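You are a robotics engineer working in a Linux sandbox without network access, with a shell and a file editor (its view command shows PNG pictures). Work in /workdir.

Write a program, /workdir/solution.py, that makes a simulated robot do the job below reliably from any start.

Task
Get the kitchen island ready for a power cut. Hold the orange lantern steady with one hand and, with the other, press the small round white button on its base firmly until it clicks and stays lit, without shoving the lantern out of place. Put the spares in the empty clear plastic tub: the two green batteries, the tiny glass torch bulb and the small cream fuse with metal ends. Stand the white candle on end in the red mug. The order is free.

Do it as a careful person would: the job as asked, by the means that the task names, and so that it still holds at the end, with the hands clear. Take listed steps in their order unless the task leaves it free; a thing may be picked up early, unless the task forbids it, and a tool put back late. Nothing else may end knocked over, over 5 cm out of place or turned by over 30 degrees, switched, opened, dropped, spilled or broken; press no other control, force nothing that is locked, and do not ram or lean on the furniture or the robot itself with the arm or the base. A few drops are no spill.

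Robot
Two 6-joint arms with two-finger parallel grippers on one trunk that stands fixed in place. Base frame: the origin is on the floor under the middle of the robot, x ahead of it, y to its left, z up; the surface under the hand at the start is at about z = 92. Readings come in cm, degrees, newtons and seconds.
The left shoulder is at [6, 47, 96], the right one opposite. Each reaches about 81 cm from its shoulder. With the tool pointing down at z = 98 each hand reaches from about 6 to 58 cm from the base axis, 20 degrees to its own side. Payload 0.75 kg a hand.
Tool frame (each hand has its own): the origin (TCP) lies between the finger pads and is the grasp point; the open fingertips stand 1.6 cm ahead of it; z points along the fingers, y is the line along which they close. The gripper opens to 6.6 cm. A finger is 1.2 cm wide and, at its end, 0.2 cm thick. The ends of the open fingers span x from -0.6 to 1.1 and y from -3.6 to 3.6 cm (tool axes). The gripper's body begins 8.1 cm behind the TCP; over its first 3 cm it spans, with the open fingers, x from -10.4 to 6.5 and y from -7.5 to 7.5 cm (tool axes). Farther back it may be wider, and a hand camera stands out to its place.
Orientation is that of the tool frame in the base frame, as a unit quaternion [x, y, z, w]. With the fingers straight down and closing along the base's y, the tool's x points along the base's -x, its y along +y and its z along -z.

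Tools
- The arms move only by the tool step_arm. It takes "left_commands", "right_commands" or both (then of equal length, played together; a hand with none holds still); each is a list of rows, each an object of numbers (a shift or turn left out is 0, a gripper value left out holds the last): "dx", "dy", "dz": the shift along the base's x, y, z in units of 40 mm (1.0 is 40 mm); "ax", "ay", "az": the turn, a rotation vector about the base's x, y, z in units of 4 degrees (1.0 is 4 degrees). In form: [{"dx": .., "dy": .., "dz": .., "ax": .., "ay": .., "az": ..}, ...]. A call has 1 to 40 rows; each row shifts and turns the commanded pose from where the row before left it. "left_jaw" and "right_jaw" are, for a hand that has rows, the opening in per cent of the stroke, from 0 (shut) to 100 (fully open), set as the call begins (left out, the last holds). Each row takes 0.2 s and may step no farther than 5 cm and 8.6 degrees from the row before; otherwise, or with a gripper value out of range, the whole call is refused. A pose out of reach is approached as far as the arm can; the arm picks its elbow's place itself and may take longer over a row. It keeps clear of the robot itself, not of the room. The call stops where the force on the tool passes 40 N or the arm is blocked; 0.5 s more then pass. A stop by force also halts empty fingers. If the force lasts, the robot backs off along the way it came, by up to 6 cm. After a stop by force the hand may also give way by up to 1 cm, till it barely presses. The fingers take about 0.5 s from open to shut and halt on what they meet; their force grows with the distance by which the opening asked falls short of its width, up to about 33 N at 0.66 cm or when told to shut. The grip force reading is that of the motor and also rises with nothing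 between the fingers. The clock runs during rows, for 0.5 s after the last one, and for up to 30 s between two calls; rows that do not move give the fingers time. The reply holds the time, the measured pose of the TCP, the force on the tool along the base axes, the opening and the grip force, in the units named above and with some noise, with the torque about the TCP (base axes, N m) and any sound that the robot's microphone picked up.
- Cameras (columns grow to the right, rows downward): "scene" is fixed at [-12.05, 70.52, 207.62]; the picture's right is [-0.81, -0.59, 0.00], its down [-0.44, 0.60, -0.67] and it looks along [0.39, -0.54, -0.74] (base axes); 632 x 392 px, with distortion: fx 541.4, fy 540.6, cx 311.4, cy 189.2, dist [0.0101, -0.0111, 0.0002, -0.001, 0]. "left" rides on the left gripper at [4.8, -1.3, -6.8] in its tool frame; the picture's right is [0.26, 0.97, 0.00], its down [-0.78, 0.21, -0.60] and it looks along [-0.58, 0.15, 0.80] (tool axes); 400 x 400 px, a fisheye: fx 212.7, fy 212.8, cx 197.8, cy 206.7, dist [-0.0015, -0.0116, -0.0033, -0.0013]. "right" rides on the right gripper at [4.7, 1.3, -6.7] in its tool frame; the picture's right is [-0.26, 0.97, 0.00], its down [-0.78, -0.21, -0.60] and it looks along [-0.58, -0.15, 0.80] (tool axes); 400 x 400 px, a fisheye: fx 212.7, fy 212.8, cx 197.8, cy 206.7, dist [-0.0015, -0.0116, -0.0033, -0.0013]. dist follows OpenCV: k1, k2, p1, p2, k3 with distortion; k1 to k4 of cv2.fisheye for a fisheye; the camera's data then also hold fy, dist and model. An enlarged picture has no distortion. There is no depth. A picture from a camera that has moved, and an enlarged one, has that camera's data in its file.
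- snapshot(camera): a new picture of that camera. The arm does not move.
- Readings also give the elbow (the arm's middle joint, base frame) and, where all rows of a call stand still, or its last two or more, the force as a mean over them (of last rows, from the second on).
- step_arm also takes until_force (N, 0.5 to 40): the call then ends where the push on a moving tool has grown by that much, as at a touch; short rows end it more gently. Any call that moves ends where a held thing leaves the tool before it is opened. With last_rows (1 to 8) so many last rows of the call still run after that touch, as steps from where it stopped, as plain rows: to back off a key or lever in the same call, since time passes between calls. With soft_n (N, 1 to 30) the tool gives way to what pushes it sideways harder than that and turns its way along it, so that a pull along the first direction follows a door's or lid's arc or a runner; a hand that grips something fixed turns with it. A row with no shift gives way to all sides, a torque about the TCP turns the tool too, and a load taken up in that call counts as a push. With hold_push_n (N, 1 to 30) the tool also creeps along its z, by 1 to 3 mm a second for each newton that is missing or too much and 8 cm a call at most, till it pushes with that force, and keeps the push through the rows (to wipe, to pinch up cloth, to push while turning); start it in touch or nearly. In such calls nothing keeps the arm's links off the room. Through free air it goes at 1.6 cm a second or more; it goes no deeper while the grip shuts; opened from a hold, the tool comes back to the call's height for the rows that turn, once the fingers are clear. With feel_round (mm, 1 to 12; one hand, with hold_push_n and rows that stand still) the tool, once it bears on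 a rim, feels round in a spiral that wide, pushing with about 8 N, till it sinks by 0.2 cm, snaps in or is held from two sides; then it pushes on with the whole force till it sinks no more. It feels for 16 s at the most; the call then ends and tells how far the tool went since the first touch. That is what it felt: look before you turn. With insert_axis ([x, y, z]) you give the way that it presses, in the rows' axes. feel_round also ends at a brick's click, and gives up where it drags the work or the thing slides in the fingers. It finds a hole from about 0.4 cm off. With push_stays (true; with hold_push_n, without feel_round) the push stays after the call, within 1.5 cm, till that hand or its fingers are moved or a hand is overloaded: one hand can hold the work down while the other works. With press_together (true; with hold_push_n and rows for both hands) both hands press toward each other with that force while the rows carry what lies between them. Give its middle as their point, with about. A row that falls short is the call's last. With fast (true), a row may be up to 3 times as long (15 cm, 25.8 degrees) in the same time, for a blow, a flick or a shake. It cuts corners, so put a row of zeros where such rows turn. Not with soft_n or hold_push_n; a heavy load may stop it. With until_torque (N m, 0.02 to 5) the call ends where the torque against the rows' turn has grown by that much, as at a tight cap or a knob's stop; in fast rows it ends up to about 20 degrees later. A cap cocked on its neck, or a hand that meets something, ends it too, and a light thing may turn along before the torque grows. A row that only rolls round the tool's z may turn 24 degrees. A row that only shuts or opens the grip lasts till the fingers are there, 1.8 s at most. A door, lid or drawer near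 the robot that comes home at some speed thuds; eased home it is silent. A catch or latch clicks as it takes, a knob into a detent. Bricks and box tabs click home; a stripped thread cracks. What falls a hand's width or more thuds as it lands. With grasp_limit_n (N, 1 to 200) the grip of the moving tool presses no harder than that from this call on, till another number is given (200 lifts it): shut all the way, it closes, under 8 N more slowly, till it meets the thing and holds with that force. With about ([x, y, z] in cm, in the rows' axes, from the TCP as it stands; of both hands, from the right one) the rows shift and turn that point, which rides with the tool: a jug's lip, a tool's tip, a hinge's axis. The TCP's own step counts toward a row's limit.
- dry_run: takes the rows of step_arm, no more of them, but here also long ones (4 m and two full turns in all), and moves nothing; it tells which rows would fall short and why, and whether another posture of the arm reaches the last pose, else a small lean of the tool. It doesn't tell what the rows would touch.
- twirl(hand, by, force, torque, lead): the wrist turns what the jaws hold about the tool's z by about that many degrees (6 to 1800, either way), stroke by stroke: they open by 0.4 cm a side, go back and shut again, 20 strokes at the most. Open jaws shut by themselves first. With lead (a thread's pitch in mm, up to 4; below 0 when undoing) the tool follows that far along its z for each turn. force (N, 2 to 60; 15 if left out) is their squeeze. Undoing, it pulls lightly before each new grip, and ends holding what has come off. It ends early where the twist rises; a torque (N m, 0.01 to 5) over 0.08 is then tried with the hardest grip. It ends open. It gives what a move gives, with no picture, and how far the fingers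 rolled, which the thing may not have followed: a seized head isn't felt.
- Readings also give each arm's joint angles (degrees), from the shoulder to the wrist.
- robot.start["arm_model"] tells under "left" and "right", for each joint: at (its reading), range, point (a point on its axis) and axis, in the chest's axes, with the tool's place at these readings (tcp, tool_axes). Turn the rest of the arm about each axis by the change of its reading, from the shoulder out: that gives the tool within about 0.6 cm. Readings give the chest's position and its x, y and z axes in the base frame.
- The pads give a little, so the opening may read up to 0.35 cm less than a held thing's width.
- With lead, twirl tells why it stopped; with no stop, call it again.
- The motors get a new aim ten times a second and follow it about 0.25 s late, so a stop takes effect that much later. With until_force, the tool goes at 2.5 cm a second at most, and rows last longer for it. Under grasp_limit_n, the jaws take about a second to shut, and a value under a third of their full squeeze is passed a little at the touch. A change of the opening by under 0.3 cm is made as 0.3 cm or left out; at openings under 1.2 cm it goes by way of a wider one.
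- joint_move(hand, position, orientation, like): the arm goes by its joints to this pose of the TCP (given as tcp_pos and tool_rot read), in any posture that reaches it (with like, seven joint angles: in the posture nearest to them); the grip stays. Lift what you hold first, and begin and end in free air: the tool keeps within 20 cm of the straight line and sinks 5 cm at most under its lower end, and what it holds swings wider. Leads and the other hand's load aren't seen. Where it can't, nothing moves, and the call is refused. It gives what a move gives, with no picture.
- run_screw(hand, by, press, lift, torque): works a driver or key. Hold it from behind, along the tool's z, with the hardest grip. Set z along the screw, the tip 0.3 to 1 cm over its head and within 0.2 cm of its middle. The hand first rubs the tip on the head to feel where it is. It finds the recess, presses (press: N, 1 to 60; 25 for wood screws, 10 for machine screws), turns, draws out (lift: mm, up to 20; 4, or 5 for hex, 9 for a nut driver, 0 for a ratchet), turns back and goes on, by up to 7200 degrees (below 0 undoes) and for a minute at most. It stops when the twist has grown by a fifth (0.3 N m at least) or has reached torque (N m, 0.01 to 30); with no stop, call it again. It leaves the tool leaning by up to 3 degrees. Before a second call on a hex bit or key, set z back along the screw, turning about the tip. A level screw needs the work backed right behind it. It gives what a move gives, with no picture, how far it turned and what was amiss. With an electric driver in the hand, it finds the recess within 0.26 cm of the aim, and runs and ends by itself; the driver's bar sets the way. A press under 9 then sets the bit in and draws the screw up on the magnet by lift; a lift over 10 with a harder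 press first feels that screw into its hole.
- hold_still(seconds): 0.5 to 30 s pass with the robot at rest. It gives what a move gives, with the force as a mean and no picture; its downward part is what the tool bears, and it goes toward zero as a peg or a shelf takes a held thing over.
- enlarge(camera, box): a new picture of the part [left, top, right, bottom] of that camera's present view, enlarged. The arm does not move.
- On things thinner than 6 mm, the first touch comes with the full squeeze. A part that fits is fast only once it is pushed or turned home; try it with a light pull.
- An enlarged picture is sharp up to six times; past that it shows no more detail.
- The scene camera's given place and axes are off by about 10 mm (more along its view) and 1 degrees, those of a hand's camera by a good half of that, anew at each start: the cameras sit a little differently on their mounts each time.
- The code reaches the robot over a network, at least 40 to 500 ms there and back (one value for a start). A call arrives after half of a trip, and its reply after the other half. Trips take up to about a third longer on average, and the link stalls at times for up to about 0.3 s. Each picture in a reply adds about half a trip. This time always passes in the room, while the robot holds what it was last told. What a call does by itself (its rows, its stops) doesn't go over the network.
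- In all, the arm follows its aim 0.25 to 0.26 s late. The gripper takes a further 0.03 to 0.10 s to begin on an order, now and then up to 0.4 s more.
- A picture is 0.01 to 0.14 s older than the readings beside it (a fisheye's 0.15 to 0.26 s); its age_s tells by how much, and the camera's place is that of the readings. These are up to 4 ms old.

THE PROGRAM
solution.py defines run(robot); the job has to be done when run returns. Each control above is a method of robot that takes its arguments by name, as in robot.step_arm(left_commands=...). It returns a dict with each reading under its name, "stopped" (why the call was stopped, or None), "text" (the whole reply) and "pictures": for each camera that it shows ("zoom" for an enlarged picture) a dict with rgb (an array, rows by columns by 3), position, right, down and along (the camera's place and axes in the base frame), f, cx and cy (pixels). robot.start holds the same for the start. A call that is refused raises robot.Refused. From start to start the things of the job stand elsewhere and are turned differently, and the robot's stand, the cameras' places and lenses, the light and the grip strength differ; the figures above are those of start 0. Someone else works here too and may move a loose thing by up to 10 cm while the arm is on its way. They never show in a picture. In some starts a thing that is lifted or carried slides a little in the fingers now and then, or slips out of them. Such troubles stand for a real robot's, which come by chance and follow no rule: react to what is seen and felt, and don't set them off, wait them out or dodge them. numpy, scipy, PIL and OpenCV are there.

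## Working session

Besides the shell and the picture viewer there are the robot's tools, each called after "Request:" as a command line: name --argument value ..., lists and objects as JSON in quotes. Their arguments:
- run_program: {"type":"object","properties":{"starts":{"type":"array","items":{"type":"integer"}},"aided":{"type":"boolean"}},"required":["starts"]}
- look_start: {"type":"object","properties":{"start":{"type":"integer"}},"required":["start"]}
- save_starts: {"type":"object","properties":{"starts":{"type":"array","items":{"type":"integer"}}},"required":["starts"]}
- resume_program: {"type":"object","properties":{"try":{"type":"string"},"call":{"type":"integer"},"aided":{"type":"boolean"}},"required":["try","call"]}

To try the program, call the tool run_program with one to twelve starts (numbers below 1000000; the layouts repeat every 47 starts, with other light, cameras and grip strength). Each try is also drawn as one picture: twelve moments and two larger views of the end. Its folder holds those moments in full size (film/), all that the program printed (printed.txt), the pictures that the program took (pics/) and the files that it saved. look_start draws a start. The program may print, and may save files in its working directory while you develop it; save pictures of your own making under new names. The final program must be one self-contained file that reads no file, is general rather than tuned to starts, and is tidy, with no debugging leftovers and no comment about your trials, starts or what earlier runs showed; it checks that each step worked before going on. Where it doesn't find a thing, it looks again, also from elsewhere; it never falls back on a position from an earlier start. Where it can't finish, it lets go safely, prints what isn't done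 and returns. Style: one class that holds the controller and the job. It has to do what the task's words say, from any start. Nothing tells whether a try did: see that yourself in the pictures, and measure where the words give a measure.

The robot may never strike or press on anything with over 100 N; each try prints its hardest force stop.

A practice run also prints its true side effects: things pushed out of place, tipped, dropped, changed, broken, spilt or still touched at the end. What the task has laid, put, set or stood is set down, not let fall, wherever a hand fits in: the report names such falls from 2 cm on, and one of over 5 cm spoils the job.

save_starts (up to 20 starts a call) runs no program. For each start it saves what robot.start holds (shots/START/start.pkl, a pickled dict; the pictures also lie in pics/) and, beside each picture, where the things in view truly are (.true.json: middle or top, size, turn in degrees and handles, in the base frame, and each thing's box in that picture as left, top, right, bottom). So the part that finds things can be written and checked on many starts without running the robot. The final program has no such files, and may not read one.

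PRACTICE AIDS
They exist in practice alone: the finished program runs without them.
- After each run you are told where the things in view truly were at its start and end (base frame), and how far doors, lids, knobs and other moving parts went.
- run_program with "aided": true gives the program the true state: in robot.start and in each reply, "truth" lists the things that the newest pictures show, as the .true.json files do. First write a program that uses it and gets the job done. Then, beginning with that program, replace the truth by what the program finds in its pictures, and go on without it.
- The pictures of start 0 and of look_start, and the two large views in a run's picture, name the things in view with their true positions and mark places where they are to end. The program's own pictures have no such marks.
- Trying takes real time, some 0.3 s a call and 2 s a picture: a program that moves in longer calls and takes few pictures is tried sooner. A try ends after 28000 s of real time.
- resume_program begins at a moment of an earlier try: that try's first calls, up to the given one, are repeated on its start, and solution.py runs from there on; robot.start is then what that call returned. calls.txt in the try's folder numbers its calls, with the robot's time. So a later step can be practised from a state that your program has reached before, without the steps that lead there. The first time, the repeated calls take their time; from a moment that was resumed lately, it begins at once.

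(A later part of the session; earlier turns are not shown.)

View /tmp/b.png

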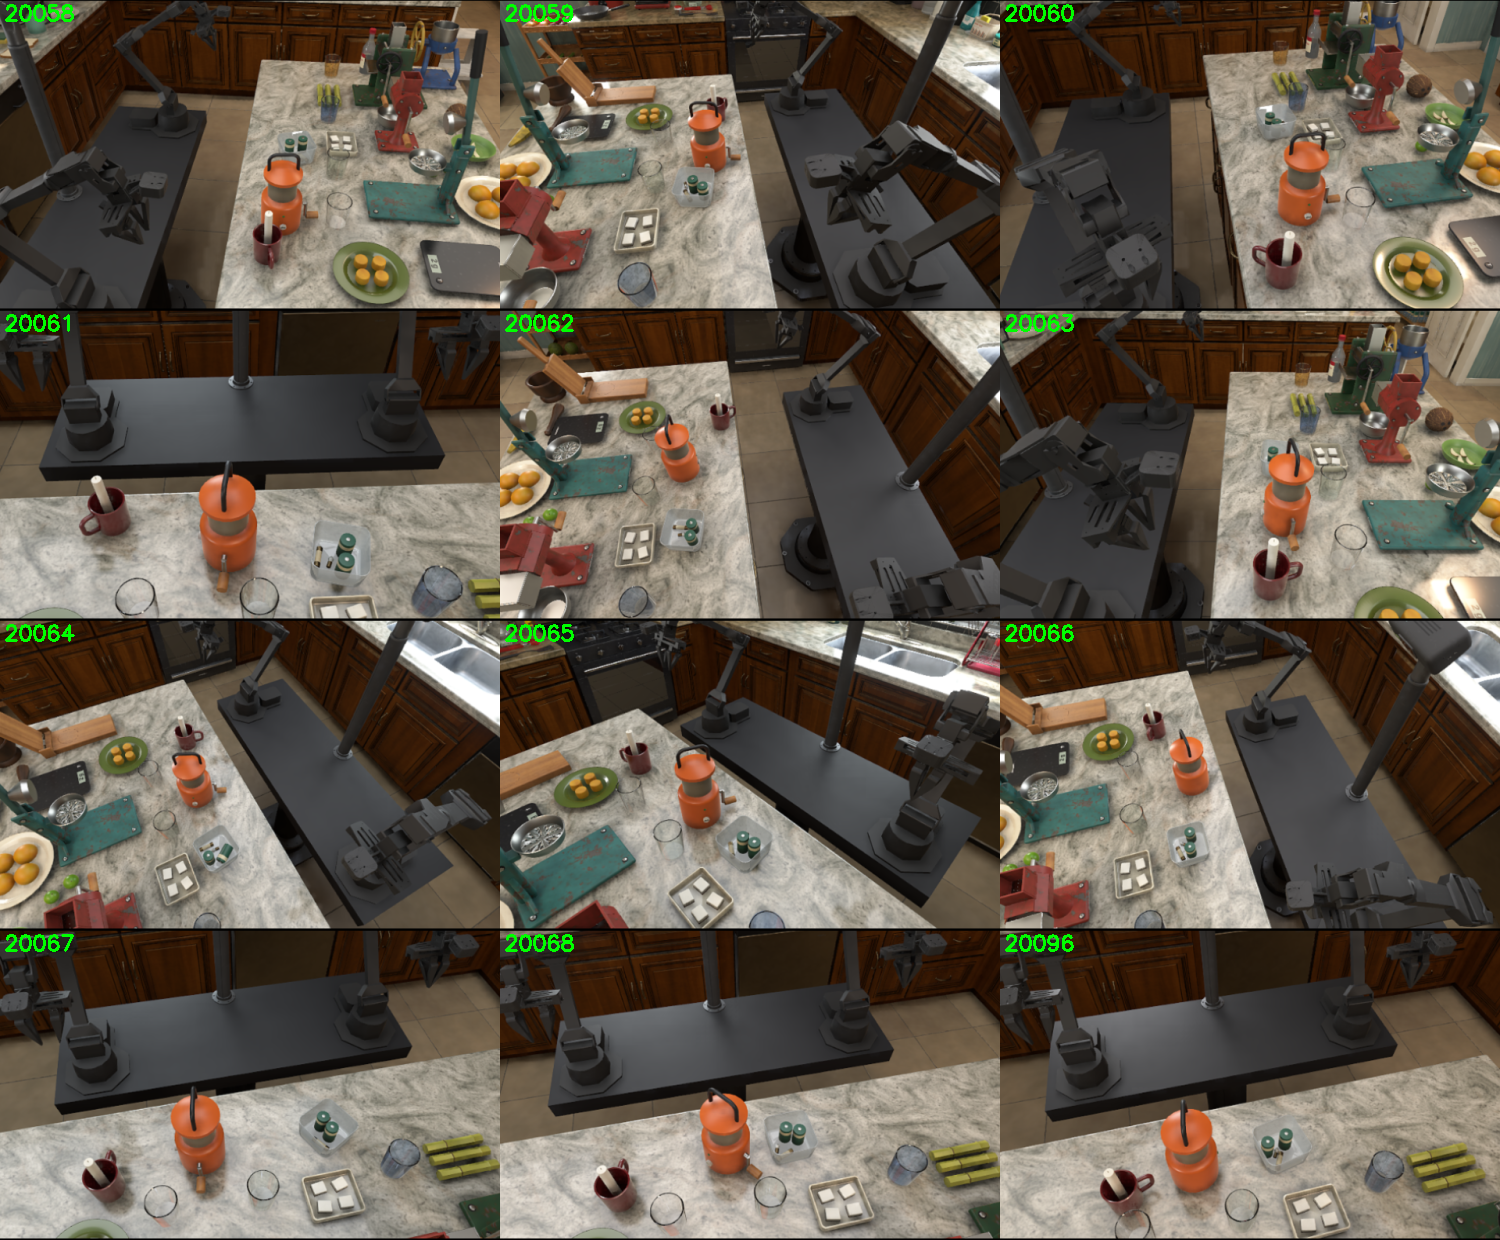

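View /workdir/runs/061_start20068/film.png

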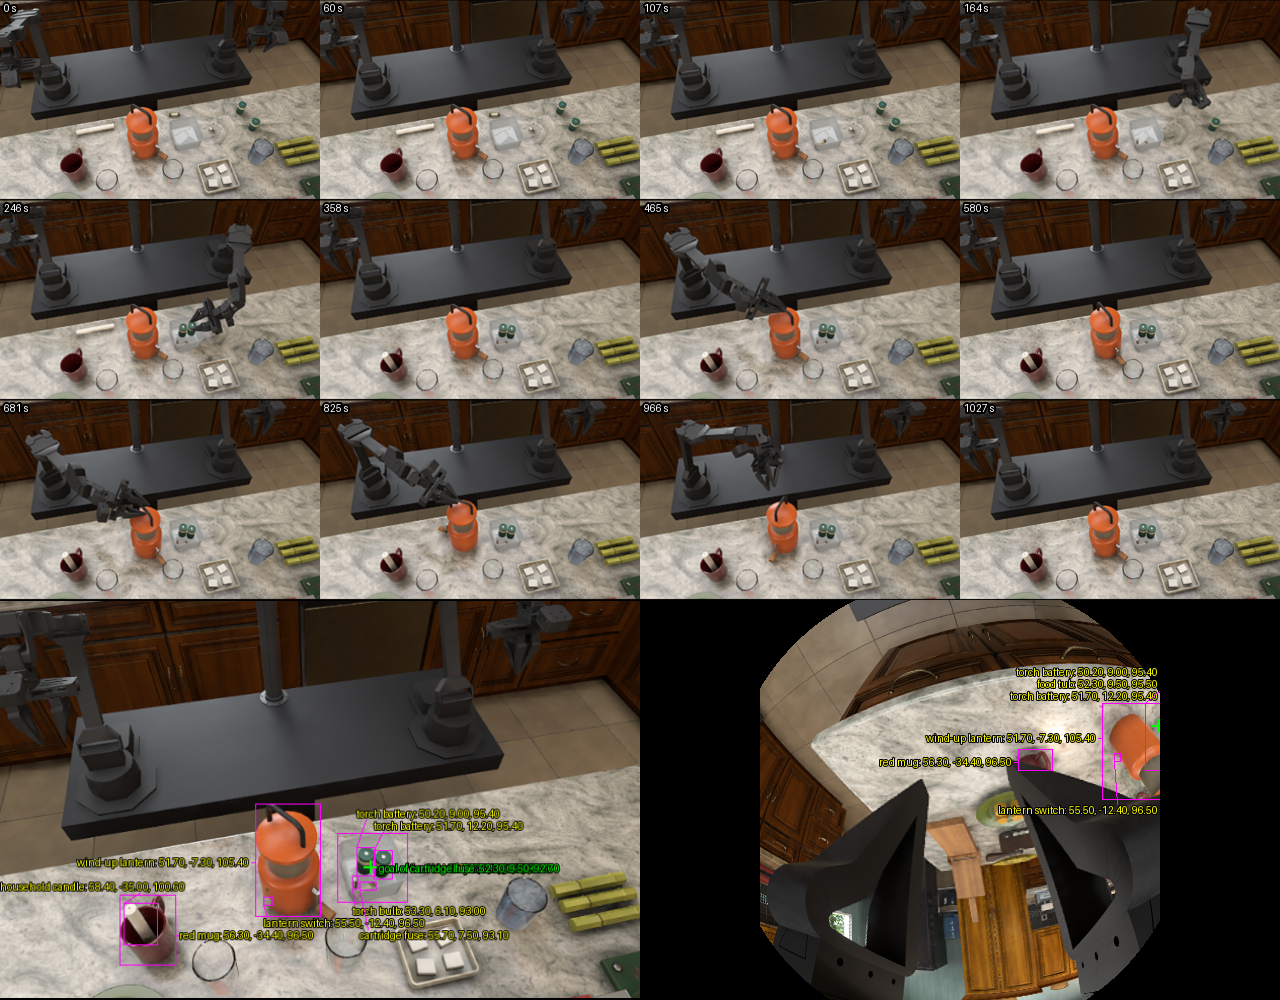

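Request:
run_program --starts '[21996,21998,22001,22003,22005,22008,22009,22010,22013,22015,22017,22019]'

```text
start 21996: the program ran to its end; ended at 610 s after 295 calls; force stops 0; side effects: none; picture: runs/062_start21996/film.png
truly, at the start (base frame, cm): wind-up lantern middle [50.4, -5.7, 105.4], turned 166.0 degrees; lantern switch middle [52.0, 0.5, 96.5], slid to -0.0 (shut 0.0, open 0.4); torch battery middle [40.3, 36.5, 95.0], turned -170.0 degrees; food tub middle [48.6, 16.7, 95.5], turned -78.0 degrees; torch battery middle [50.4, 39.7, 95.0], turned 106.0 degrees; torch bulb middle [44.0, 27.0, 92.6], turned -65.0 degrees; cartridge fuse middle [33.8, 26.2, 92.7], turned 15.0 degrees; household candle middle [34.2, -14.4, 93.0], turned -152.0 degrees; red mug middle [41.3, -32.7, 96.5], turned -53.0 degrees; lantern crank middle [41.8, -3.5, 95.5], turned to 0.0 degrees (shut 0.0, open 360.0); island gadget cupboard right drawer middle [46.8, -51.7, 76.8], slid to 0.0 (shut 0.0, open 30.0); coconut piece middle [63.7, 19.3, 93.1], turned 96.0 degrees; juice glass middle [63.0, 5.0, 96.8], turned 90.0 degrees; coconut piece middle [63.7, 24.7, 93.1], turned 105.0 degrees; fried plantain piece middle [67.6, -38.4, 93.9], turned 90.0 degrees
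truly, at the end (base frame, cm): wind-up lantern middle [50.3, -6.4, 105.4], turned 164.0 degrees; lantern switch middle [52.0, -0.3, 96.5], slid to -0.0 (shut 0.0, open 0.4); torch battery middle [52.1, 17.2, 95.4], turned 102.0 degrees; food tub middle [48.9, 16.6, 95.5], turned -78.0 degrees; torch battery middle [47.5, 18.0, 95.4], turned 89.0 degrees; torch bulb middle [52.4, 13.7, 93.0], turned 77.0 degrees; cartridge fuse middle [48.5, 13.7, 93.1], turned 63.0 degrees; household candle middle [40.4, -31.1, 100.6], turned -141.0 degrees; red mug middle [41.3, -32.7, 96.5], turned -53.0 degrees
truly, parts that move: lantern switch slides from 0 (shut) to 4 (open) mm: -0 at the start, -0 to 4 on the way, -0 at the end; lantern crank turns from 0 (shut) to 360 (open) degrees: 0 at the start, -0.7 to 0 on the way, -0.6 at the end; island gadget cupboard right drawer slides from 0 (shut) to 300 (open) mm: 0 at the start, 0 to 0 on the way, 0 at the end; island gadget cupboard left drawer slides from 0 (shut) to 300 (open) mm: 0 at the start, 0 to 0 on the way, 0 at the end; island bowl cupboard right drawer slides from 0 (shut) to 300 (open) mm: 0 at the start, 0 to 0 on the way, 0 at the end; citrus press lever turns from 0 (shut) to 80 (open) degrees: -0 at the start, -0 to -0 on the way, -0 at the end
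Setback: the candle does not show where it was.
The job is done.

start 21998: the program ran to its end; ended at 634 s after 314 calls; force stops 0; side effects: none; picture: runs/062_start21998/film.png
truly, at the start (base frame, cm): wind-up lantern middle [48.9, -12.1, 105.4], turned 57.0 degrees; lantern switch middle [54.2, -15.5, 96.5], slid to -0.0 (shut 0.0, open 0.4); torch battery middle [37.4, 9.3, 95.0], turned 55.0 degrees; food tub middle [51.9, 11.5, 95.5], turned -15.0 degrees; torch battery middle [46.3, 26.6, 95.0], turned 151.0 degrees; torch bulb middle [32.5, 3.8, 92.6], turned 120.0 degrees; cartridge fuse middle [35.8, 25.5, 92.7], turned 93.0 degrees; household candle middle [36.0, -22.0, 93.0], turned 180.0 degrees; red mug middle [43.0, -38.3, 96.5], turned -28.0 degrees; sugar cane stick middle [59.2, 48.0, 93.4], turned -176.0 degrees; sugar cane stick middle [62.8, 48.0, 93.4], turned -4.0 degrees; juice glass middle [62.0, 30.0, 96.8], turned 90.0 degrees
truly, at the end (base frame, cm): wind-up lantern middle [49.1, -11.8, 105.4], turned 57.0 degrees; lantern switch middle [54.4, -15.3, 96.5], slid to -0.0 (shut 0.0, open 0.4); torch battery middle [49.2, 12.2, 95.4], turned -6.0 degrees; food tub middle [52.0, 11.4, 95.5], turned -15.0 degrees; torch battery middle [52.4, 8.3, 95.4], turned 102.0 degrees; torch bulb middle [53.1, 11.9, 93.0], turned 72.0 degrees; cartridge fuse middle [53.2, 14.4, 93.1], turned 83.0 degrees; household candle middle [41.5, -37.0, 100.6], turned -143.0 degrees; red mug middle [43.0, -38.3, 96.5], turned -28.0 degrees; sugar cane stick middle [59.2, 48.0, 93.4], turned -176.0 degrees
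truly, parts that move: lantern switch slides from 0 (shut) to 4 (open) mm: -0 at the start, -0 to 4 on the way, -0 at the end; island bowl cupboard left drawer slides from 0 (shut) to 300 (open) mm: 0 at the start, 0 to 0 on the way, 0 at the end; cane mill crank turns from 0 (shut) to 360 (open) degrees: -0 at the start, -0 to -0 on the way, -0 at the end; lantern crank turns from 0 (shut) to 360 (open) degrees: 0 at the start, -0.1 to 0 on the way, -0.1 at the end; island gadget cupboard left drawer slides from 0 (shut) to 300 (open) mm: 0 at the start, 0 to 0 on the way, 0 at the end; island bowl cupboard right drawer slides from 0 (shut) to 300 (open) mm: 0 at the start, 0 to 0 on the way, 0 at the end
The job is done.

start 22001: the program ran to its end; ended at 422 s after 255 calls; force stops 0; side effects: none; picture: runs/062_start22001/film.png
truly, at the start (base frame, cm): wind-up lantern middle [50.2, 7.1, 105.4], turned -100.0 degrees; lantern switch middle [43.9, 8.2, 96.5], slid to -0.0 (shut 0.0, open 0.4); torch battery middle [39.3, 42.9, 95.0], turned 106.0 degrees; food tub middle [54.6, 30.9, 95.5], turned 1.0 degrees; torch battery middle [45.3, 43.3, 95.0], turned 118.0 degrees; torch bulb middle [57.2, 17.9, 92.6], turned -115.0 degrees; cartridge fuse middle [38.2, 34.9, 92.7], turned -45.0 degrees; household candle middle [38.7, -11.3, 93.0], turned -155.0 degrees; red mug middle [44.6, -29.8, 96.5], turned -123.0 degrees; lantern crank middle [48.7, -1.7, 95.5], turned to 0.0 degrees (shut 0.0, open 360.0); island gadget cupboard right drawer middle [51.8, -46.6, 76.8], slid to 0.0 (shut 0.0, open 30.0)
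truly, at the end (base frame, cm): wind-up lantern middle [50.1, 7.2, 105.4], turned -100.0 degrees; lantern switch middle [43.8, 8.2, 96.5], slid to -0.0 (shut 0.0, open 0.4); torch battery middle [52.6, 29.6, 95.4], turned 80.0 degrees; food tub middle [54.9, 30.8, 95.5], turned 1.0 degrees; torch battery middle [56.3, 32.1, 95.4], turned 100.0 degrees; torch bulb middle [52.9, 26.8, 93.0], turned -170.0 degrees; cartridge fuse middle [57.6, 28.5, 93.1], turned -44.0 degrees; household candle middle [45.7, -28.1, 100.6], turned -141.0 degrees; red mug middle [44.6, -29.8, 96.5], turned -123.0 degrees
truly, parts that move: lantern switch slides from 0 (shut) to 4 (open) mm: -0 at the start, -0 to 4 on the way, -0 at the end; lantern crank turns from 0 (shut) to 360 (open) degrees: 0 at the start, 0 to 0 on the way, -0 at the end; island gadget cupboard right drawer slides from 0 (shut) to 300 (open) mm: 0 at the start, 0 to 0 on the way, 0 at the end; island gadget cupboard left drawer slides from 0 (shut) to 300 (open) mm: 0 at the start, 0 to 0 on the way, 0 at the end; island bowl cupboard right drawer slides from 0 (shut) to 300 (open) mm: 0 at the start, 0 to 0 on the way, 0 at the end
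The job is done.

start 22003: the program ran to its end; ended at 692 s after 318 calls; force stops 0; side effects: none; picture: runs/062_start22003/film.png
truly, at the start (base frame, cm): wind-up lantern middle [61.2, 9.0, 105.4], turned 178.0 degrees; lantern switch middle [61.4, 15.3, 96.5], slid to -0.0 (shut 0.0, open 0.4); torch battery middle [42.7, 43.4, 95.0], turned -31.0 degrees; food tub middle [55.0, 33.9, 95.5], turned -169.0 degrees; torch battery middle [62.0, 55.8, 95.0], turned 142.0 degrees; torch bulb middle [50.9, 23.9, 92.6], turned 26.0 degrees; cartridge fuse middle [52.7, 44.2, 92.7], turned -69.0 degrees; household candle middle [46.1, -9.7, 93.0], turned 22.0 degrees; red mug middle [59.5, -22.9, 96.5], turned 102.0 degrees; lantern crank middle [52.3, 9.3, 95.5], turned to 0.0 degrees (shut 0.0, open 360.0)
truly, at the end (base frame, cm): wind-up lantern middle [61.3, 9.4, 105.4], turned -175.0 degrees; lantern switch middle [60.8, 15.7, 96.5], slid to -0.0 (shut 0.0, open 0.4); torch battery middle [52.5, 34.2, 95.4], turned -39.0 degrees; food tub middle [55.0, 33.9, 95.5], turned -169.0 degrees; torch battery middle [57.3, 34.9, 95.4], turned 135.0 degrees; torch bulb middle [58.4, 31.7, 93.0], turned -86.0 degrees; cartridge fuse middle [53.6, 30.5, 93.1], turned -80.0 degrees; household candle middle [60.3, -24.9, 100.6], turned -10.0 degrees; red mug middle [59.5, -22.9, 96.5], turned 102.0 degrees
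truly, parts that move: lantern switch slides from 0 (shut) to 4 (open) mm: -0 at the start, -0 to 4 on the way, -0 at the end; lantern crank turns from 0 (shut) to 360 (open) degrees: 0 at the start, 0 to 0 on the way, -0 at the end; island gadget cupboard right drawer slides from 0 (shut) to 300 (open) mm: 0 at the start, 0 to 0 on the way, 0 at the end; island gadget cupboard left drawer slides from 0 (shut) to 300 (open) mm: 0 at the start, 0 to 0 on the way, 0 at the end; island bowl cupboard right drawer slides from 0 (shut) to 300 (open) mm: 0 at the start, 0 to 0 on the way, 0 at the end; kitchen scale tare button slides from 0 (shut) to 2 (open) mm: -0 at the start, -0 to -0 on the way, -0 at the end
Setback: the left arm cannot move straight there.
The job is done.

start 22005: the program ran to its end; ended at 488 s after 245 calls; force stops 0; side effects: none; picture: runs/062_start22005/film.png
truly, at the start (base frame, cm): wind-up lantern middle [57.8, -8.6, 105.4], turned 4.0 degrees; lantern switch middle [58.2, -14.9, 96.5], slid to -0.0 (shut 0.0, open 0.4); torch battery middle [56.4, 30.4, 95.0], turned 172.0 degrees; food tub middle [62.9, 18.5, 95.5], turned -1.0 degrees; torch battery middle [52.5, 42.9, 95.0], turned -72.0 degrees; torch bulb middle [52.1, 25.0, 92.6], turned 25.0 degrees; cartridge fuse middle [42.5, 34.1, 92.7], turned 49.0 degrees; household candle middle [46.7, -6.8, 93.0], turned -177.0 degrees; red mug middle [44.4, -31.7, 96.5], turned -165.0 degrees
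truly, at the end (base frame, cm): wind-up lantern middle [57.6, -8.5, 105.4], turned 3.0 degrees; lantern switch middle [57.9, -14.8, 96.5], slid to -0.0 (shut 0.0, open 0.4); torch battery middle [60.3, 20.4, 95.4], turned 145.0 degrees; food tub middle [62.9, 18.5, 95.5], turned -1.0 degrees; torch battery middle [62.1, 16.2, 95.4], turned -151.0 degrees; torch bulb middle [66.4, 16.6, 92.9], turned 105.0 degrees; cartridge fuse middle [64.2, 18.7, 93.1], turned 72.0 degrees; household candle middle [46.3, -30.9, 100.6], turned -127.0 degrees; red mug middle [44.4, -31.7, 96.5], turned -165.0 degrees
truly, parts that move: lantern switch slides from 0 (shut) to 4 (open) mm: -0 at the start, -0 to 4 on the way, -0 at the end; lantern crank turns from 0 (shut) to 360 (open) degrees: 0 at the start, 0 to 0 on the way, 0 at the end; island gadget cupboard right drawer slides from 0 (shut) to 300 (open) mm: 0 at the start, 0 to 0 on the way, 0 at the end; island gadget cupboard left drawer slides from 0 (shut) to 300 (open) mm: 0 at the start, 0 to 0 on the way, 0 at the end; island bowl cupboard right drawer slides from 0 (shut) to 300 (open) mm: 0 at the start, 0 to 0 on the way, 0 at the end
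The job is done.

start 22008: the program ran to its end; ended at 688 s after 287 calls; force stops 0; side effects: none; picture: runs/062_start22008/film.png
truly, at the start (base frame, cm): wind-up lantern middle [48.6, -18.8, 105.4], turned 138.0 degrees; lantern switch middle [52.8, -14.1, 96.5], slid to -0.0 (shut 0.0, open 0.4); torch battery middle [43.4, 16.7, 95.0], turned 179.0 degrees; food tub middle [51.3, -1.9, 95.5], turned -9.0 degrees; torch battery middle [52.6, 15.9, 95.0], turned 98.0 degrees; torch bulb middle [36.4, -10.3, 92.6], turned -85.0 degrees; cartridge fuse middle [36.8, 1.6, 92.7], turned -67.0 degrees; household candle middle [37.0, -35.3, 93.0], turned 130.0 degrees; red mug middle [37.9, -50.5, 96.5], turned 77.0 degrees; lantern crank middle [42.0, -12.9, 95.5], turned to 0.0 degrees (shut 0.0, open 360.0); sugar cane stick middle [59.2, 38.0, 93.4], turned -176.0 degrees; sugar cane stick middle [62.8, 38.0, 93.4], turned -4.0 degrees; juice glass middle [63.0, -15.0, 96.8], turned 90.0 degrees; juice glass middle [65.0, 60.0, 96.8], turned 90.0 degrees; juice glass middle [62.0, -38.0, 96.8], turned 90.0 degrees
truly, at the end (base frame, cm): wind-up lantern middle [48.5, -19.3, 105.4], turned 138.0 degrees; lantern switch middle [52.8, -14.6, 96.5], slid to -0.0 (shut 0.0, open 0.4); torch battery middle [54.5, -1.6, 95.4], turned 161.0 degrees; food tub middle [51.3, -1.9, 95.5], turned -9.0 degrees; torch battery middle [50.1, -1.3, 95.4], turned 40.0 degrees; household candle middle [37.7, -52.6, 100.6], turned -155.0 degrees; red mug middle [37.9, -50.5, 96.5], turned 77.0 degrees; juice glass middle [62.0, -38.0, 96.8], turned 90.0 degrees; lantern crank middle [42.0, -13.3, 95.5], turned to -0.0 degrees (shut 0.0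, open 360.0)
truly, parts that move: lantern switch slides from 0 (shut) to 4 (open) mm: -0 at the start, -0 to 4 on the way, -0 at the end; lantern crank turns from 0 (shut) to 360 (open) degrees: 0 at the start, 0 to 0 on the way, -0 at the end; island bowl cupboard left drawer slides from 0 (shut) to 300 (open) mm: 0 at the start, 0 to 0 on the way, 0 at the end; cane mill crank turns from 0 (shut) to 360 (open) degrees: -0 at the start, -0 to -0 on the way, -0 at the end; island bowl cupboard right drawer slides from 0 (shut) to 300 (open) mm: 0 at the start, 0 to 0 on the way, 0 at the end; island gadget cupboard left drawer slides from 0 (shut) to 300 (open) mm: 0 at the start, 0 to 0 on the way, 0 at the end; coconut grater crank turns from 0 (shut) to 360 (open) degrees: 0 at the start, 0 to 0 on the way, 0 at the end; island gadget cupboard right drawer slides from 0 (shut) to 300 (open) mm: 0 at the start, 0 to 0 on the way, 0 at the end
Setback: the battery has slipped out of the right hand.
The job is done.

start 22009: the program ran to its end; ended at 613 s after 337 calls; force stops 0; side effects: none; picture: runs/062_start22009/film.png
truly, at the start (base frame, cm): wind-up lantern middle [49.5, -10.9, 105.4], turned -70.0 degrees; lantern switch middle [43.5, -13.0, 96.5], slid to -0.0 (shut 0.0, open 0.4); torch battery middle [37.6, 32.5, 95.0], turned -79.0 degrees; food tub middle [51.7, 20.5, 95.5], turned -87.0 degrees; torch battery middle [42.8, 38.4, 95.0], turned -156.0 degrees; torch bulb middle [34.9, 4.7, 92.6], turned 41.0 degrees; cartridge fuse middle [33.2, 24.8, 92.7], turned 88.0 degrees; household candle middle [33.9, -15.1, 93.0], turned -14.0 degrees; red mug middle [41.0, -34.0, 96.5], turned -57.0 degrees; lantern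 crank middle [52.5, -19.3, 95.5], turned to 0.0 degrees (shut 0.0, open 360.0); island gadget cupboard right drawer middle [46.8, -51.7, 76.8], slid to 0.0 (shut 0.0, open 30.0); coconut piece middle [63.7, 19.3, 93.1], turned 96.0 degrees; coconut piece middle [63.7, 24.7, 93.1], turned 105.0 degrees; fried plantain piece middle [67.6, -38.4, 93.9], turned 90.0 degrees; juice glass middle [63.0, 5.0, 96.8], turned 90.0 degrees; juice glass middle [62.0, 40.0, 96.8], turned 90.0 degrees
truly, at the end (base frame, cm): wind-up lantern middle [49.9, -10.6, 105.4], turned -74.0 degrees; lantern switch middle [43.8, -12.4, 96.5], slid to -0.0 (shut 0.0, open 0.4); torch battery middle [52.7, 21.6, 95.4], turned -134.0 degrees; food tub middle [51.9, 20.4, 95.5], turned -87.0 degrees; torch battery middle [49.1, 20.5, 95.4], turned 121.0 degrees; torch bulb middle [55.2, 19.7, 93.0], turned 84.0 degrees; cartridge fuse middle [52.1, 17.6, 93.1], turned 89.0 degrees; household candle middle [39.7, -32.3, 100.6], turned -70.0 degrees; red mug middle [41.0, -34.0, 96.5], turned -58.0 degrees; juice glass middle [62.0, 40.0, 96.8], turned 90.0 degrees; sugar cane stick middle [59.2, 58.0, 93.4], turned -176.0 degrees
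truly, parts that move: lantern switch slides from 0 (shut) to 4 (open) mm: -0 at the start, -0 to 4 on the way, -0 at the end; lantern crank turns from 0 (shut) to 360 (open) degrees: 0 at the start, 0 to 0.2 on the way, 0.2 at the end; island gadget cupboard right drawer slides from 0 (shut) to 300 (open) mm: 0 at the start, 0 to 0 on the way, 0 at the end; island gadget cupboard left drawer slides from 0 (shut) to 300 (open) mm: 0 at the start, 0 to 0 on the way, 0 at the end; island bowl cupboard right drawer slides from 0 (shut) to 300 (open) mm: 0 at the start, 0 to 0 on the way, 0 at the end; coconut grater crank turns from 0 (shut) to 360 (open) degrees: 0 at the start, 0 to 0 on the way, 0 at the end
Setback: the candle does not show where it was.
Setback: the candle's end cannot be seen.
Setback: the candle does not show where it was.
Setback: no hand can take the candle.
Setback: the candle does not show where it was.
Setback: the candle does not show where it was.
The job is done.

start 22010: the program ran to its end; ended at 789 s after 400 calls; force stops 0; side effects: none; picture: runs/062_start22010/film.png
truly, at the start (base frame, cm): wind-up lantern middle [58.0, -26.7, 105.4], turned 176.0 degrees; torch battery middle [49.9, 19.1, 95.0], turned 27.0 degrees; food tub middle [46.5, -9.9, 95.5], turned -105.0 degrees; torch battery middle [46.4, 26.1, 95.0], turned -146.0 degrees; torch bulb middle [38.8, 0.4, 92.6], turned 2.0 degrees; cartridge fuse middle [44.9, 10.8, 92.7], turned -89.0 degrees; household candle middle [35.1, -44.7, 93.0], turned 150.0 degrees; red mug middle [51.9, -56.6, 96.5], turned -94.0 degrees; sugar cane stick middle [59.2, 38.0, 93.4], turned -176.0 degrees; sugar cane stick middle [62.8, 38.0, 93.4],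 turned -4.0 degrees; juice glass middle [65.0, 60.0, 96.8], turned 90.0 degrees
truly, at the end (base frame, cm): wind-up lantern middle [58.5, -26.8, 105.4], turned 172.0 degrees; lantern switch middle [59.3, -20.5, 96.5], slid to -0.0 (shut 0.0, open 0.4); torch battery middle [42.8, -9.0, 95.4], turned -60.0 degrees; food tub middle [46.1, -10.0, 95.5], turned -106.0 degrees; torch battery middle [31.0, -21.9, 93.7], turned 163.0 degrees; torch bulb middle [49.3, -8.4, 92.9], turned -108.0 degrees; cartridge fuse middle [47.3, -6.7, 93.1], turned -90.0 degrees; household candle middle [52.3, -54.8, 100.6], turned -140.0 degrees; red mug middle [51.9, -56.6, 96.5], turned -94.0 degrees; lantern crank middle [49.7, -25.6, 95.5], turned to -0.1 degrees (shut 0.0, open 360.0); juice glass middle [62.0, -38.0, 96.8], turned 90.0 degrees
truly, parts that move: lantern crank turns from 0 (shut) to 360 (open) degrees: 0 at the start, -0.1 to 0 on the way, -0.1 at the end; lantern switch slides from 0 (shut) to 4 (open) mm: -0 at the start, -0 to 4 on the way, -0 at the end; island bowl cupboard left drawer slides from 0 (shut) to 300 (open) mm: 0 at the start, 0 to 0 on the way, 0 at the end; cane mill crank turns from 0 (shut) to 360 (open) degrees: -0 at the start, -0 to -0 on the way, -0 at the end; island bowl cupboard right drawer slides from 0 (shut) to 300 (open) mm: 0 at the start, 0 to 0 on the way, 0 at the end; island gadget cupboard left drawer slides from 0 (shut) to 300 (open) mm: 0 at the start, 0 to 0 on the way, 0 at the end; island gadget cupboard right drawer slides from 0 (shut) to 300 (open) mm: 0 at the start, 0 to 0 on the way, 0 at the end; citrus press lever turns from 0 (shut) to 80 (open) degrees: -0 at the start, -0 to -0 on the way, -0 at the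 end
Setback: the battery has slipped out of the left hand.
Setback: the lying battery has slipped out of the left hand.
Setback: the battery has to be gripped anew.
Setback: something is in the right hand's way.
Setback: something is in the right hand's way.
Setback: the battery no longer shows in the tub.
Setback: the battery no longer shows in the tub.
Setback: the battery no longer shows in the tub.
Not done: keep the things in the tub.

start 22013: the program ran to its end; ended at 594 s after 272 calls; force stops 0; side effects: none; picture: runs/062_start22013/film.png
truly, at the start (base frame, cm): wind-up lantern middle [46.1, -19.3, 105.4], turned 122.0 degrees; lantern switch middle [51.5, -15.9, 96.5], slid to -0.0 (shut 0.0, open 0.4); torch battery middle [43.9, 20.1, 95.0], turned 172.0 degrees; food tub middle [52.7, 1.4, 95.5], turned 90.0 degrees; torch battery middle [36.5, 14.6, 95.0], turned -147.0 degrees; torch bulb middle [32.3, -2.2, 92.6], turned -68.0 degrees; cartridge fuse middle [39.5, 4.1, 92.7], turned -174.0 degrees; household candle middle [39.0, -39.7, 93.0], turned -178.0 degrees; red mug middle [51.2, -38.1, 96.5], turned 111.0 degrees; lantern crank middle [41.4, -11.7, 95.5], turned to 0.0 degrees (shut 0.0, open 360.0); sugar cane stick middle [59.2, 38.0, 93.4], turned -175.0 degrees; sugar cane stick middle [62.8, 38.0, 93.4], turned -4.0 degrees; juice glass middle [65.0, 60.0, 96.8], turned 90.0 degrees; juice glass middle [63.0, -15.0, 96.8], turned 90.0 degrees
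truly, at the end (base frame, cm): wind-up lantern middle [45.5, -19.0, 105.4], turned 123.0 degrees; lantern switch middle [50.8, -15.6, 96.5], slid to -0.0 (shut 0.0, open 0.4); torch battery middle [50.6, 3.3, 95.4], turned 71.0 degrees; food tub middle [52.7, 1.4, 95.5], turned 90.0 degrees; torch battery middle [52.7, -0.8, 95.4], turned -152.0 degrees; torch bulb middle [56.4, -3.0, 93.0], turned -82.0 degrees; cartridge fuse middle [55.6, 1.1, 93.1], turned -169.0 degrees; household candle middle [52.2, -39.6, 100.6], turned -34.0 degrees; red mug middle [51.2, -38.1, 96.5], turned 111.0 degrees; sugar cane stick middle [59.2, 38.0, 93.4], turned -175.0 degrees; juice glass middle [62.0, -38.0, 96.8], turned 90.0 degrees
truly, parts that move: lantern switch slides from 0 (shut) to 4 (open) mm: -0 at the start, -0 to 4 on the way, -0 at the end; lantern crank turns from 0 (shut) to 360 (open) degrees: 0 at the start, -0.1 to 0 on the way, -0.1 at the end; island bowl cupboard left drawer slides from 0 (shut) to 300 (open) mm: 0 at the start, 0 to 0 on the way, 0 at the end; cane mill crank turns from 0 (shut) to 360 (open) degrees: -0 at the start, -0 to -0 on the way, -0 at the end; island bowl cupboard right drawer slides from 0 (shut) to 300 (open) mm: 0 at the start, 0 to 0 on the way, 0 at the end; island gadget cupboard left drawer slides from 0 (shut) to 300 (open) mm: 0 at the start, 0 to 0 on the way, 0 at the end
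The job is done.

start 22015: the program ran to its end; ended at 989 s after 486 calls; force stops 5, the hardest at 40 N; side effects: none; picture: runs/062_start22015/film.png
truly, at the start (base frame, cm): wind-up lantern middle [54.1, -10.4, 105.4], turned 58.0 degrees; lantern switch middle [59.5, -13.8, 96.5], slid to -0.0 (shut 0.0, open 0.4); torch battery middle [48.1, 27.5, 95.0], turned -143.0 degrees; food tub middle [53.7, 7.3, 95.5], turned 81.0 degrees; torch battery middle [57.8, 18.6, 95.0], turned 18.0 degrees; torch bulb middle [43.3, -11.4, 92.6], turned 27.0 degrees; cartridge fuse middle [44.7, 10.3, 92.7], turned -177.0 degrees; household candle middle [37.9, -33.0, 93.0], turned 176.0 degrees; red mug middle [54.9, -26.8, 96.5], turned -103.0 degrees; sugar cane stick middle [64.2, 43.0, 93.4], turned -176.0 degrees; sugar cane stick middle [67.8, 43.0, 93.4], turned -4.0 degrees; juice glass middle [67.0, -33.0, 96.8], turned 90.0 degrees
truly, at the end (base frame, cm): wind-up lantern middle [53.2, -10.8, 105.4], turned 65.0 degrees; lantern switch middle [59.0, -13.4, 96.5], slid to -0.0 (shut 0.0, open 0.4); torch battery middle [56.0, 8.1, 95.4], turned 164.0 degrees; food tub middle [53.7, 7.7, 95.5], turned 82.0 degrees; torch battery middle [52.0, 9.5, 95.4], turned 35.0 degrees; torch bulb middle [57.8, 11.5, 93.0], turned -75.0 degrees; cartridge fuse middle [54.0, 4.5, 93.1], turned -130.0 degrees; household candle middle [55.3, -24.2, 100.6], turned -90.0 degrees; red mug middle [54.9, -26.8, 96.5], turned -103.0 degrees
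truly, parts that move: lantern switch slides from 0 (shut) to 4 (open) mm: -0 at the start, -0 to 4 on the way, -0 at the end; island bowl cupboard left drawer slides from 0 (shut) to 300 (open) mm: 0 at the start, 0 to 0 on the way, 0 at the end; cane mill crank turns from 0 (shut) to 360 (open) degrees: -0 at the start, -0 to -0 on the way, -0 at the end; lantern crank turns from 0 (shut) to 360 (open) degrees: 0 at the start, -1.1 to 0 on the way, -0.9 at the end; island bowl cupboard right drawer slides from 0 (shut) to 300 (open) mm: 0 at the start, 0 to 0 on the way, 0 at the end; island gadget cupboard left drawer slides from 0 (shut) to 300 (open) mm: 0 at the start, 0 to 0 on the way, 0 at the end
Setback: the bulb does not come to rest at the right height.
Setback: the right arm was stopped: stopped in row 4 (right hand): the force on the tool passed its limit at 40 N (the readings are from after the stop); the commanded pose is now the measured one.
Setback: the right arm cannot move straight there.
Setback: the right arm was stopped: stopped in row 13 (right hand): the force on the tool passed its limit at 40 N (the readings are from after the stop); the commanded pose is now the measured one.
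Setback: the right arm was stopped: stopped in row 12 (right hand): the force on the tool passed its limit at 40 N (the readings are from after the stop); the commanded pose is now the measured one.
Setback: the right arm was stopped: stopped in row 23 (right hand): the force on the tool passed its limit at 40 N (the readings are from after the stop); the commanded pose is now the measured one.
Setback: the right arm was stopped: stopped in row 13 (right hand): the force on the tool passed its limit at 40 N (the readings are from after the stop); the commanded pose is now the measured one.
Setback: the right arm cannot move straight there.
Setback: the right arm cannot move straight there.
The job is done.

start 22017: the program ran to its end; ended at 664 s after 306 calls; force stops 0; side effects: none; picture: runs/062_start22017/film.png
truly, at the start (base frame, cm): wind-up lantern middle [53.4, -14.8, 105.4], turned -4.0 degrees; lantern switch middle [53.0, -21.1, 96.5], slid to -0.0 (shut 0.0, open 0.4); torch battery middle [37.4, 13.6, 95.0], turned -105.0 degrees; food tub middle [56.4, 8.6, 95.5], turned -88.0 degrees; torch battery middle [58.2, 27.0, 95.0], turned 84.0 degrees; torch bulb middle [38.6, -4.0, 92.6], turned 132.0 degrees; cartridge fuse middle [43.7, 4.9, 92.7], turned 58.0 degrees; household candle middle [41.6, -34.8, 93.0], turned 158.0 degrees; red mug middle [54.1, -33.1, 96.5], turned 156.0 degrees; sugar cane stick middle [64.2, 43.0, 93.4], turned -176.0 degrees
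truly, at the end (base frame, cm): wind-up lantern middle [53.7, -15.4, 105.4], turned -2.0 degrees; lantern switch middle [53.4, -21.7, 96.5], slid to -0.0 (shut 0.0, open 0.4); torch battery middle [58.0, 8.9, 95.4], turned -98.0 degrees; food tub middle [56.3, 8.8, 95.5], turned -89.0 degrees; torch battery middle [53.5, 11.0, 95.4], turned 123.0 degrees; torch bulb middle [60.9, 9.9, 92.9], turned 2.0 degrees; cartridge fuse middle [57.8, 5.0, 93.1], turned 77.0 degrees; household candle middle [56.2, -34.1, 100.6], turned -61.0 degrees; red mug middle [54.1, -33.1, 96.5], turned 156.0 degrees
truly, parts that move: lantern switch slides from 0 (shut) to 4 (open) mm: -0 at the start, -0 to 4 on the way, -0 at the end; island bowl cupboard left drawer slides from 0 (shut) to 300 (open) mm: 0 at the start, 0 to 0 on the way, 0 at the end; cane mill crank turns from 0 (shut) to 360 (open) degrees: -0 at the start, -0 to -0 on the way, -0 at the end; island bowl cupboard right drawer slides from 0 (shut) to 300 (open) mm: 0 at the start, 0 to 0 on the way, 0 at the end; lantern crank turns from 0 (shut) to 360 (open) degrees: 0 at the start, 0 to 0 on the way, -0 at the end; island gadget cupboard left drawer slides from 0 (shut) to 300 (open) mm: 0 at the start, 0 to 0 on the way, 0 at the end; citrus press lever turns from 0 (shut) to 80 (open) degrees: -0 at the start, -0 to -0 on the way, -0 at the end
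Setback: the fuse does not show where it was.
Setback: the mug does not show where it was.
The job is done.

start 22019: the program ran to its end; ended at 672 s after 332 calls; force stops 0; side effects: none; picture: runs/062_start22019/film.png
truly, at the start (base frame, cm): wind-up lantern middle [49.7, -10.5, 105.4], turned -1.0 degrees; lantern switch middle [49.6, -16.8, 96.5], slid to -0.0 (shut 0.0, open 0.4); torch battery middle [39.6, 26.6, 95.0], turned -117.0 degrees; food tub middle [52.7, 4.2, 95.5], turned 166.0 degrees; torch battery middle [52.4, 27.4, 95.0], turned 9.0 degrees; torch bulb middle [36.3, -1.6, 92.6], turned 175.0 degrees; cartridge fuse middle [55.8, 20.7, 92.7], turned -83.0 degrees; household candle middle [50.0, -27.5, 93.0], turned 91.0 degrees; red mug middle [46.4, -37.8, 96.5], turned 41.0 degrees; sugar cane stick middle [64.2, 53.0, 93.4], turned -176.0 degrees; juice glass middle [67.0, 35.0, 96.8], turned 90.0 degrees; sugar cane stick middle [67.8, 53.0, 93.4], turned -4.0 degrees
truly, at the end (base frame, cm): wind-up lantern middle [50.4, -11.1, 105.4], turned -1.0 degrees; lantern switch middle [50.3, -17.5, 96.5], slid to -0.0 (shut 0.0, open 0.4); torch battery middle [50.7, 7.4, 95.4], turned -151.0 degrees; food tub middle [52.8, 4.6, 95.5], turned 164.0 degrees; torch battery middle [53.3, 4.4, 95.4], turned 81.0 degrees; torch bulb middle [56.2, 2.6, 93.0], turned -145.0 degrees; cartridge fuse middle [52.0, 1.7, 93.1], turned -122.0 degrees; household candle middle [45.1, -39.1, 100.6], turned -99.0 degrees; red mug middle [46.4, -37.8, 96.5], turned 40.0 degrees
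truly, parts that move: lantern switch slides from 0 (shut) to 4 (open) mm: -0 at the start, -0 to 4 on the way, -0 at the end; island bowl cupboard left drawer slides from 0 (shut) to 300 (open) mm: 0 at the start, 0 to 0 on the way, 0 at the end; cane mill crank turns from 0 (shut) to 360 (open) degrees: -0 at the start, -0 to -0 on the way, -0 at the end; lantern crank turns from 0 (shut) to 360 (open) degrees: 0 at the start, 0 to 0 on the way, 0 at the end; island bowl cupboard right drawer slides from 0 (shut) to 300 (open) mm: 0 at the start, 0 to 0 on the way, 0 at the end; island gadget cupboard left drawer slides from 0 (shut) to 300 (open) mm: 0 at the start, 0 to 0 on the way, 0 at the end
Setback: the battery does not show where it was.
Setback: the right arm cannot move straight there.
Setback: the right arm cannot move straight there.
The job is done.
```

```bash
cd /workdir; md5sum solution.py dev/final_v3.py; ls runs/062_start22010/pics | grep png | tr '\n' ' '; echo; ls runs/062_start22008/pics | grep png | tail -14 | tr '\n' ' '; cat dev/tubs.py; python3 dev/tubs.py 062 22008,51.3,-1.9 22010,46.1,-10
```

```text
ffdb635a2ff37072f667956c5b1432aa  solution.py
ffdb635a2ff37072f667956c5b1432aa  dev/final_v3.py
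000_left.png 000_right.png 000_scene.png 004_zoom.png 005_zoom.png 006_zoom.png 007_zoom.png 008_zoom.png 009_zoom.png 012_left.png 014_left.png 017_left.png 025_right.png 027_right.png 030_right.png 036_zoom.png 039_scene.png 044_right.png 046_right.png 058_right.png 059_zoom.png 076_right.png 078_zoom.png 081_scene.png 084_right.png 086_right.png 094_right.png 095_zoom.png 107_right.png 110_zoom.png 112_scene.png 115_left.png 118_left.png 125_left.png 126_zoom.png 139_left.png 142_zoom.png 144_scene.png 147_left.png 151_left.png 161_scene.png 163_left.png 165_zoom.png 166_zoom.png 170_left.png 172_left.png 181_scene.png 183_left.png 185_zoom.png 186_zoom.png 189_left.png 192_left.png 199_left.png 211_scene.png 214_right.png 216_right.png 223_right.png 224_zoom.png 232_scene.png 234_right.png 235_zoom.png 249_right.png 251_zoom.png 253_scene.png 255_right.png 256_zoom.png 258_right.png 259_zoom.png 261_right.png 262_zoom.png 264_right.png 265_zoom.png 267_right.png 268_zoom.png 270_right.png 271_zoom.png 275_right.png 277_right.png 283_right.png 285_right.png 286_right.png 287_zoom.png 300_right.png 302_zoom.png 304_scene.png 305_zoom.png 308_zoom.png 309_right.png 328_zoom.png 331_zoom.png 332_right.png 341_left.png 343_left.png 365_scene.png 366_zoom.png 368_zoom.png 369_right.png 391_scene.png 392_zoom.png 394_scene.png 396_right.png 398_zoom.png 400_right.png 402_zoom.png 404_right.png 406_zoom.png 408_scene.png 410_right.png 412_zoom.png 414_right.png 416_zoom.png 418_right.png 420_zoom.png 422_scene.png 424_right.png 426_zoom.png 428_right.png 430_zoom.png 432_right.png 434_zoom.png 436_scene.png 438_right.png 440_zoom.png 442_scene.png 
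271_left.png 273_left.png 295_scene.png 296_zoom.png 298_zoom.png 299_right.png 313_zoom.png 315_scene.png 318_right.png 321_zoom.png 323_scene.png 325_right.png 327_zoom.png 329_scene.png """For each run: the last hand picture that looks down into the tub, and the last scene enlargement of it."""
import sys,glob,json,os,numpy as np,cv2
def proj(c,p):
    A=np.array([c['right'],c['down'],c['along']]); x,y,z=A@(p-c['position'])
    if c.get('model')=='fisheye':
        r=np.hypot(x,y); t=np.arctan2(r,z); x,y=x*t/r,y*t/r
    else: x,y=x/z,y/z
    return np.array([c['cx']+c['f']*x,c['cy']+c['f']*y]),z
tiles=[]
pre=sys.argv[1]
for a in sys.argv[2:]:
    n,x,y=a.split(','); run=f'/workdir/runs/{pre}_start{n}'; p=np.array([float(x),float(y),94.5]); best=None
    for f in sorted(glob.glob(run+'/pics/*_left.json')+glob.glob(run+'/pics/*_right.json')):
        c=json.load(open(f)); c['position']=np.array(c['position']); px,z=proj(c,p); d=c['position']-p
        if z>0 and np.linalg.norm(d)<27 and np.hypot(*d[:2])<0.75*d[2] and np.hypot(*(px-200))<150 and px[1]<190: best=(f,c,px,np.linalg.norm(d))
    f,c,px,d=best; im=cv2.imread(f[:-4]+'png'); h=8.5*c['f']/d; s=210/h
    t=cv2.warpAffine(im,np.array([[s,0,210-s*px[0]],[0,s,210-s*px[1]]]),(420,420),flags=cv2.INTER_CUBIC)
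    cv2.putText(t,f'{n} {os.path.basename(f)[:-5]}',(5,20),0,0.65,(0,255,255),2); tiles.append(t)
while len(tiles)%3: tiles.append(tiles[0]*0)
cv2.imwrite('/tmp/a.png',np.vstack([np.hstack(tiles[i:i+3]) for i in range(0,len(tiles),3)]))
```

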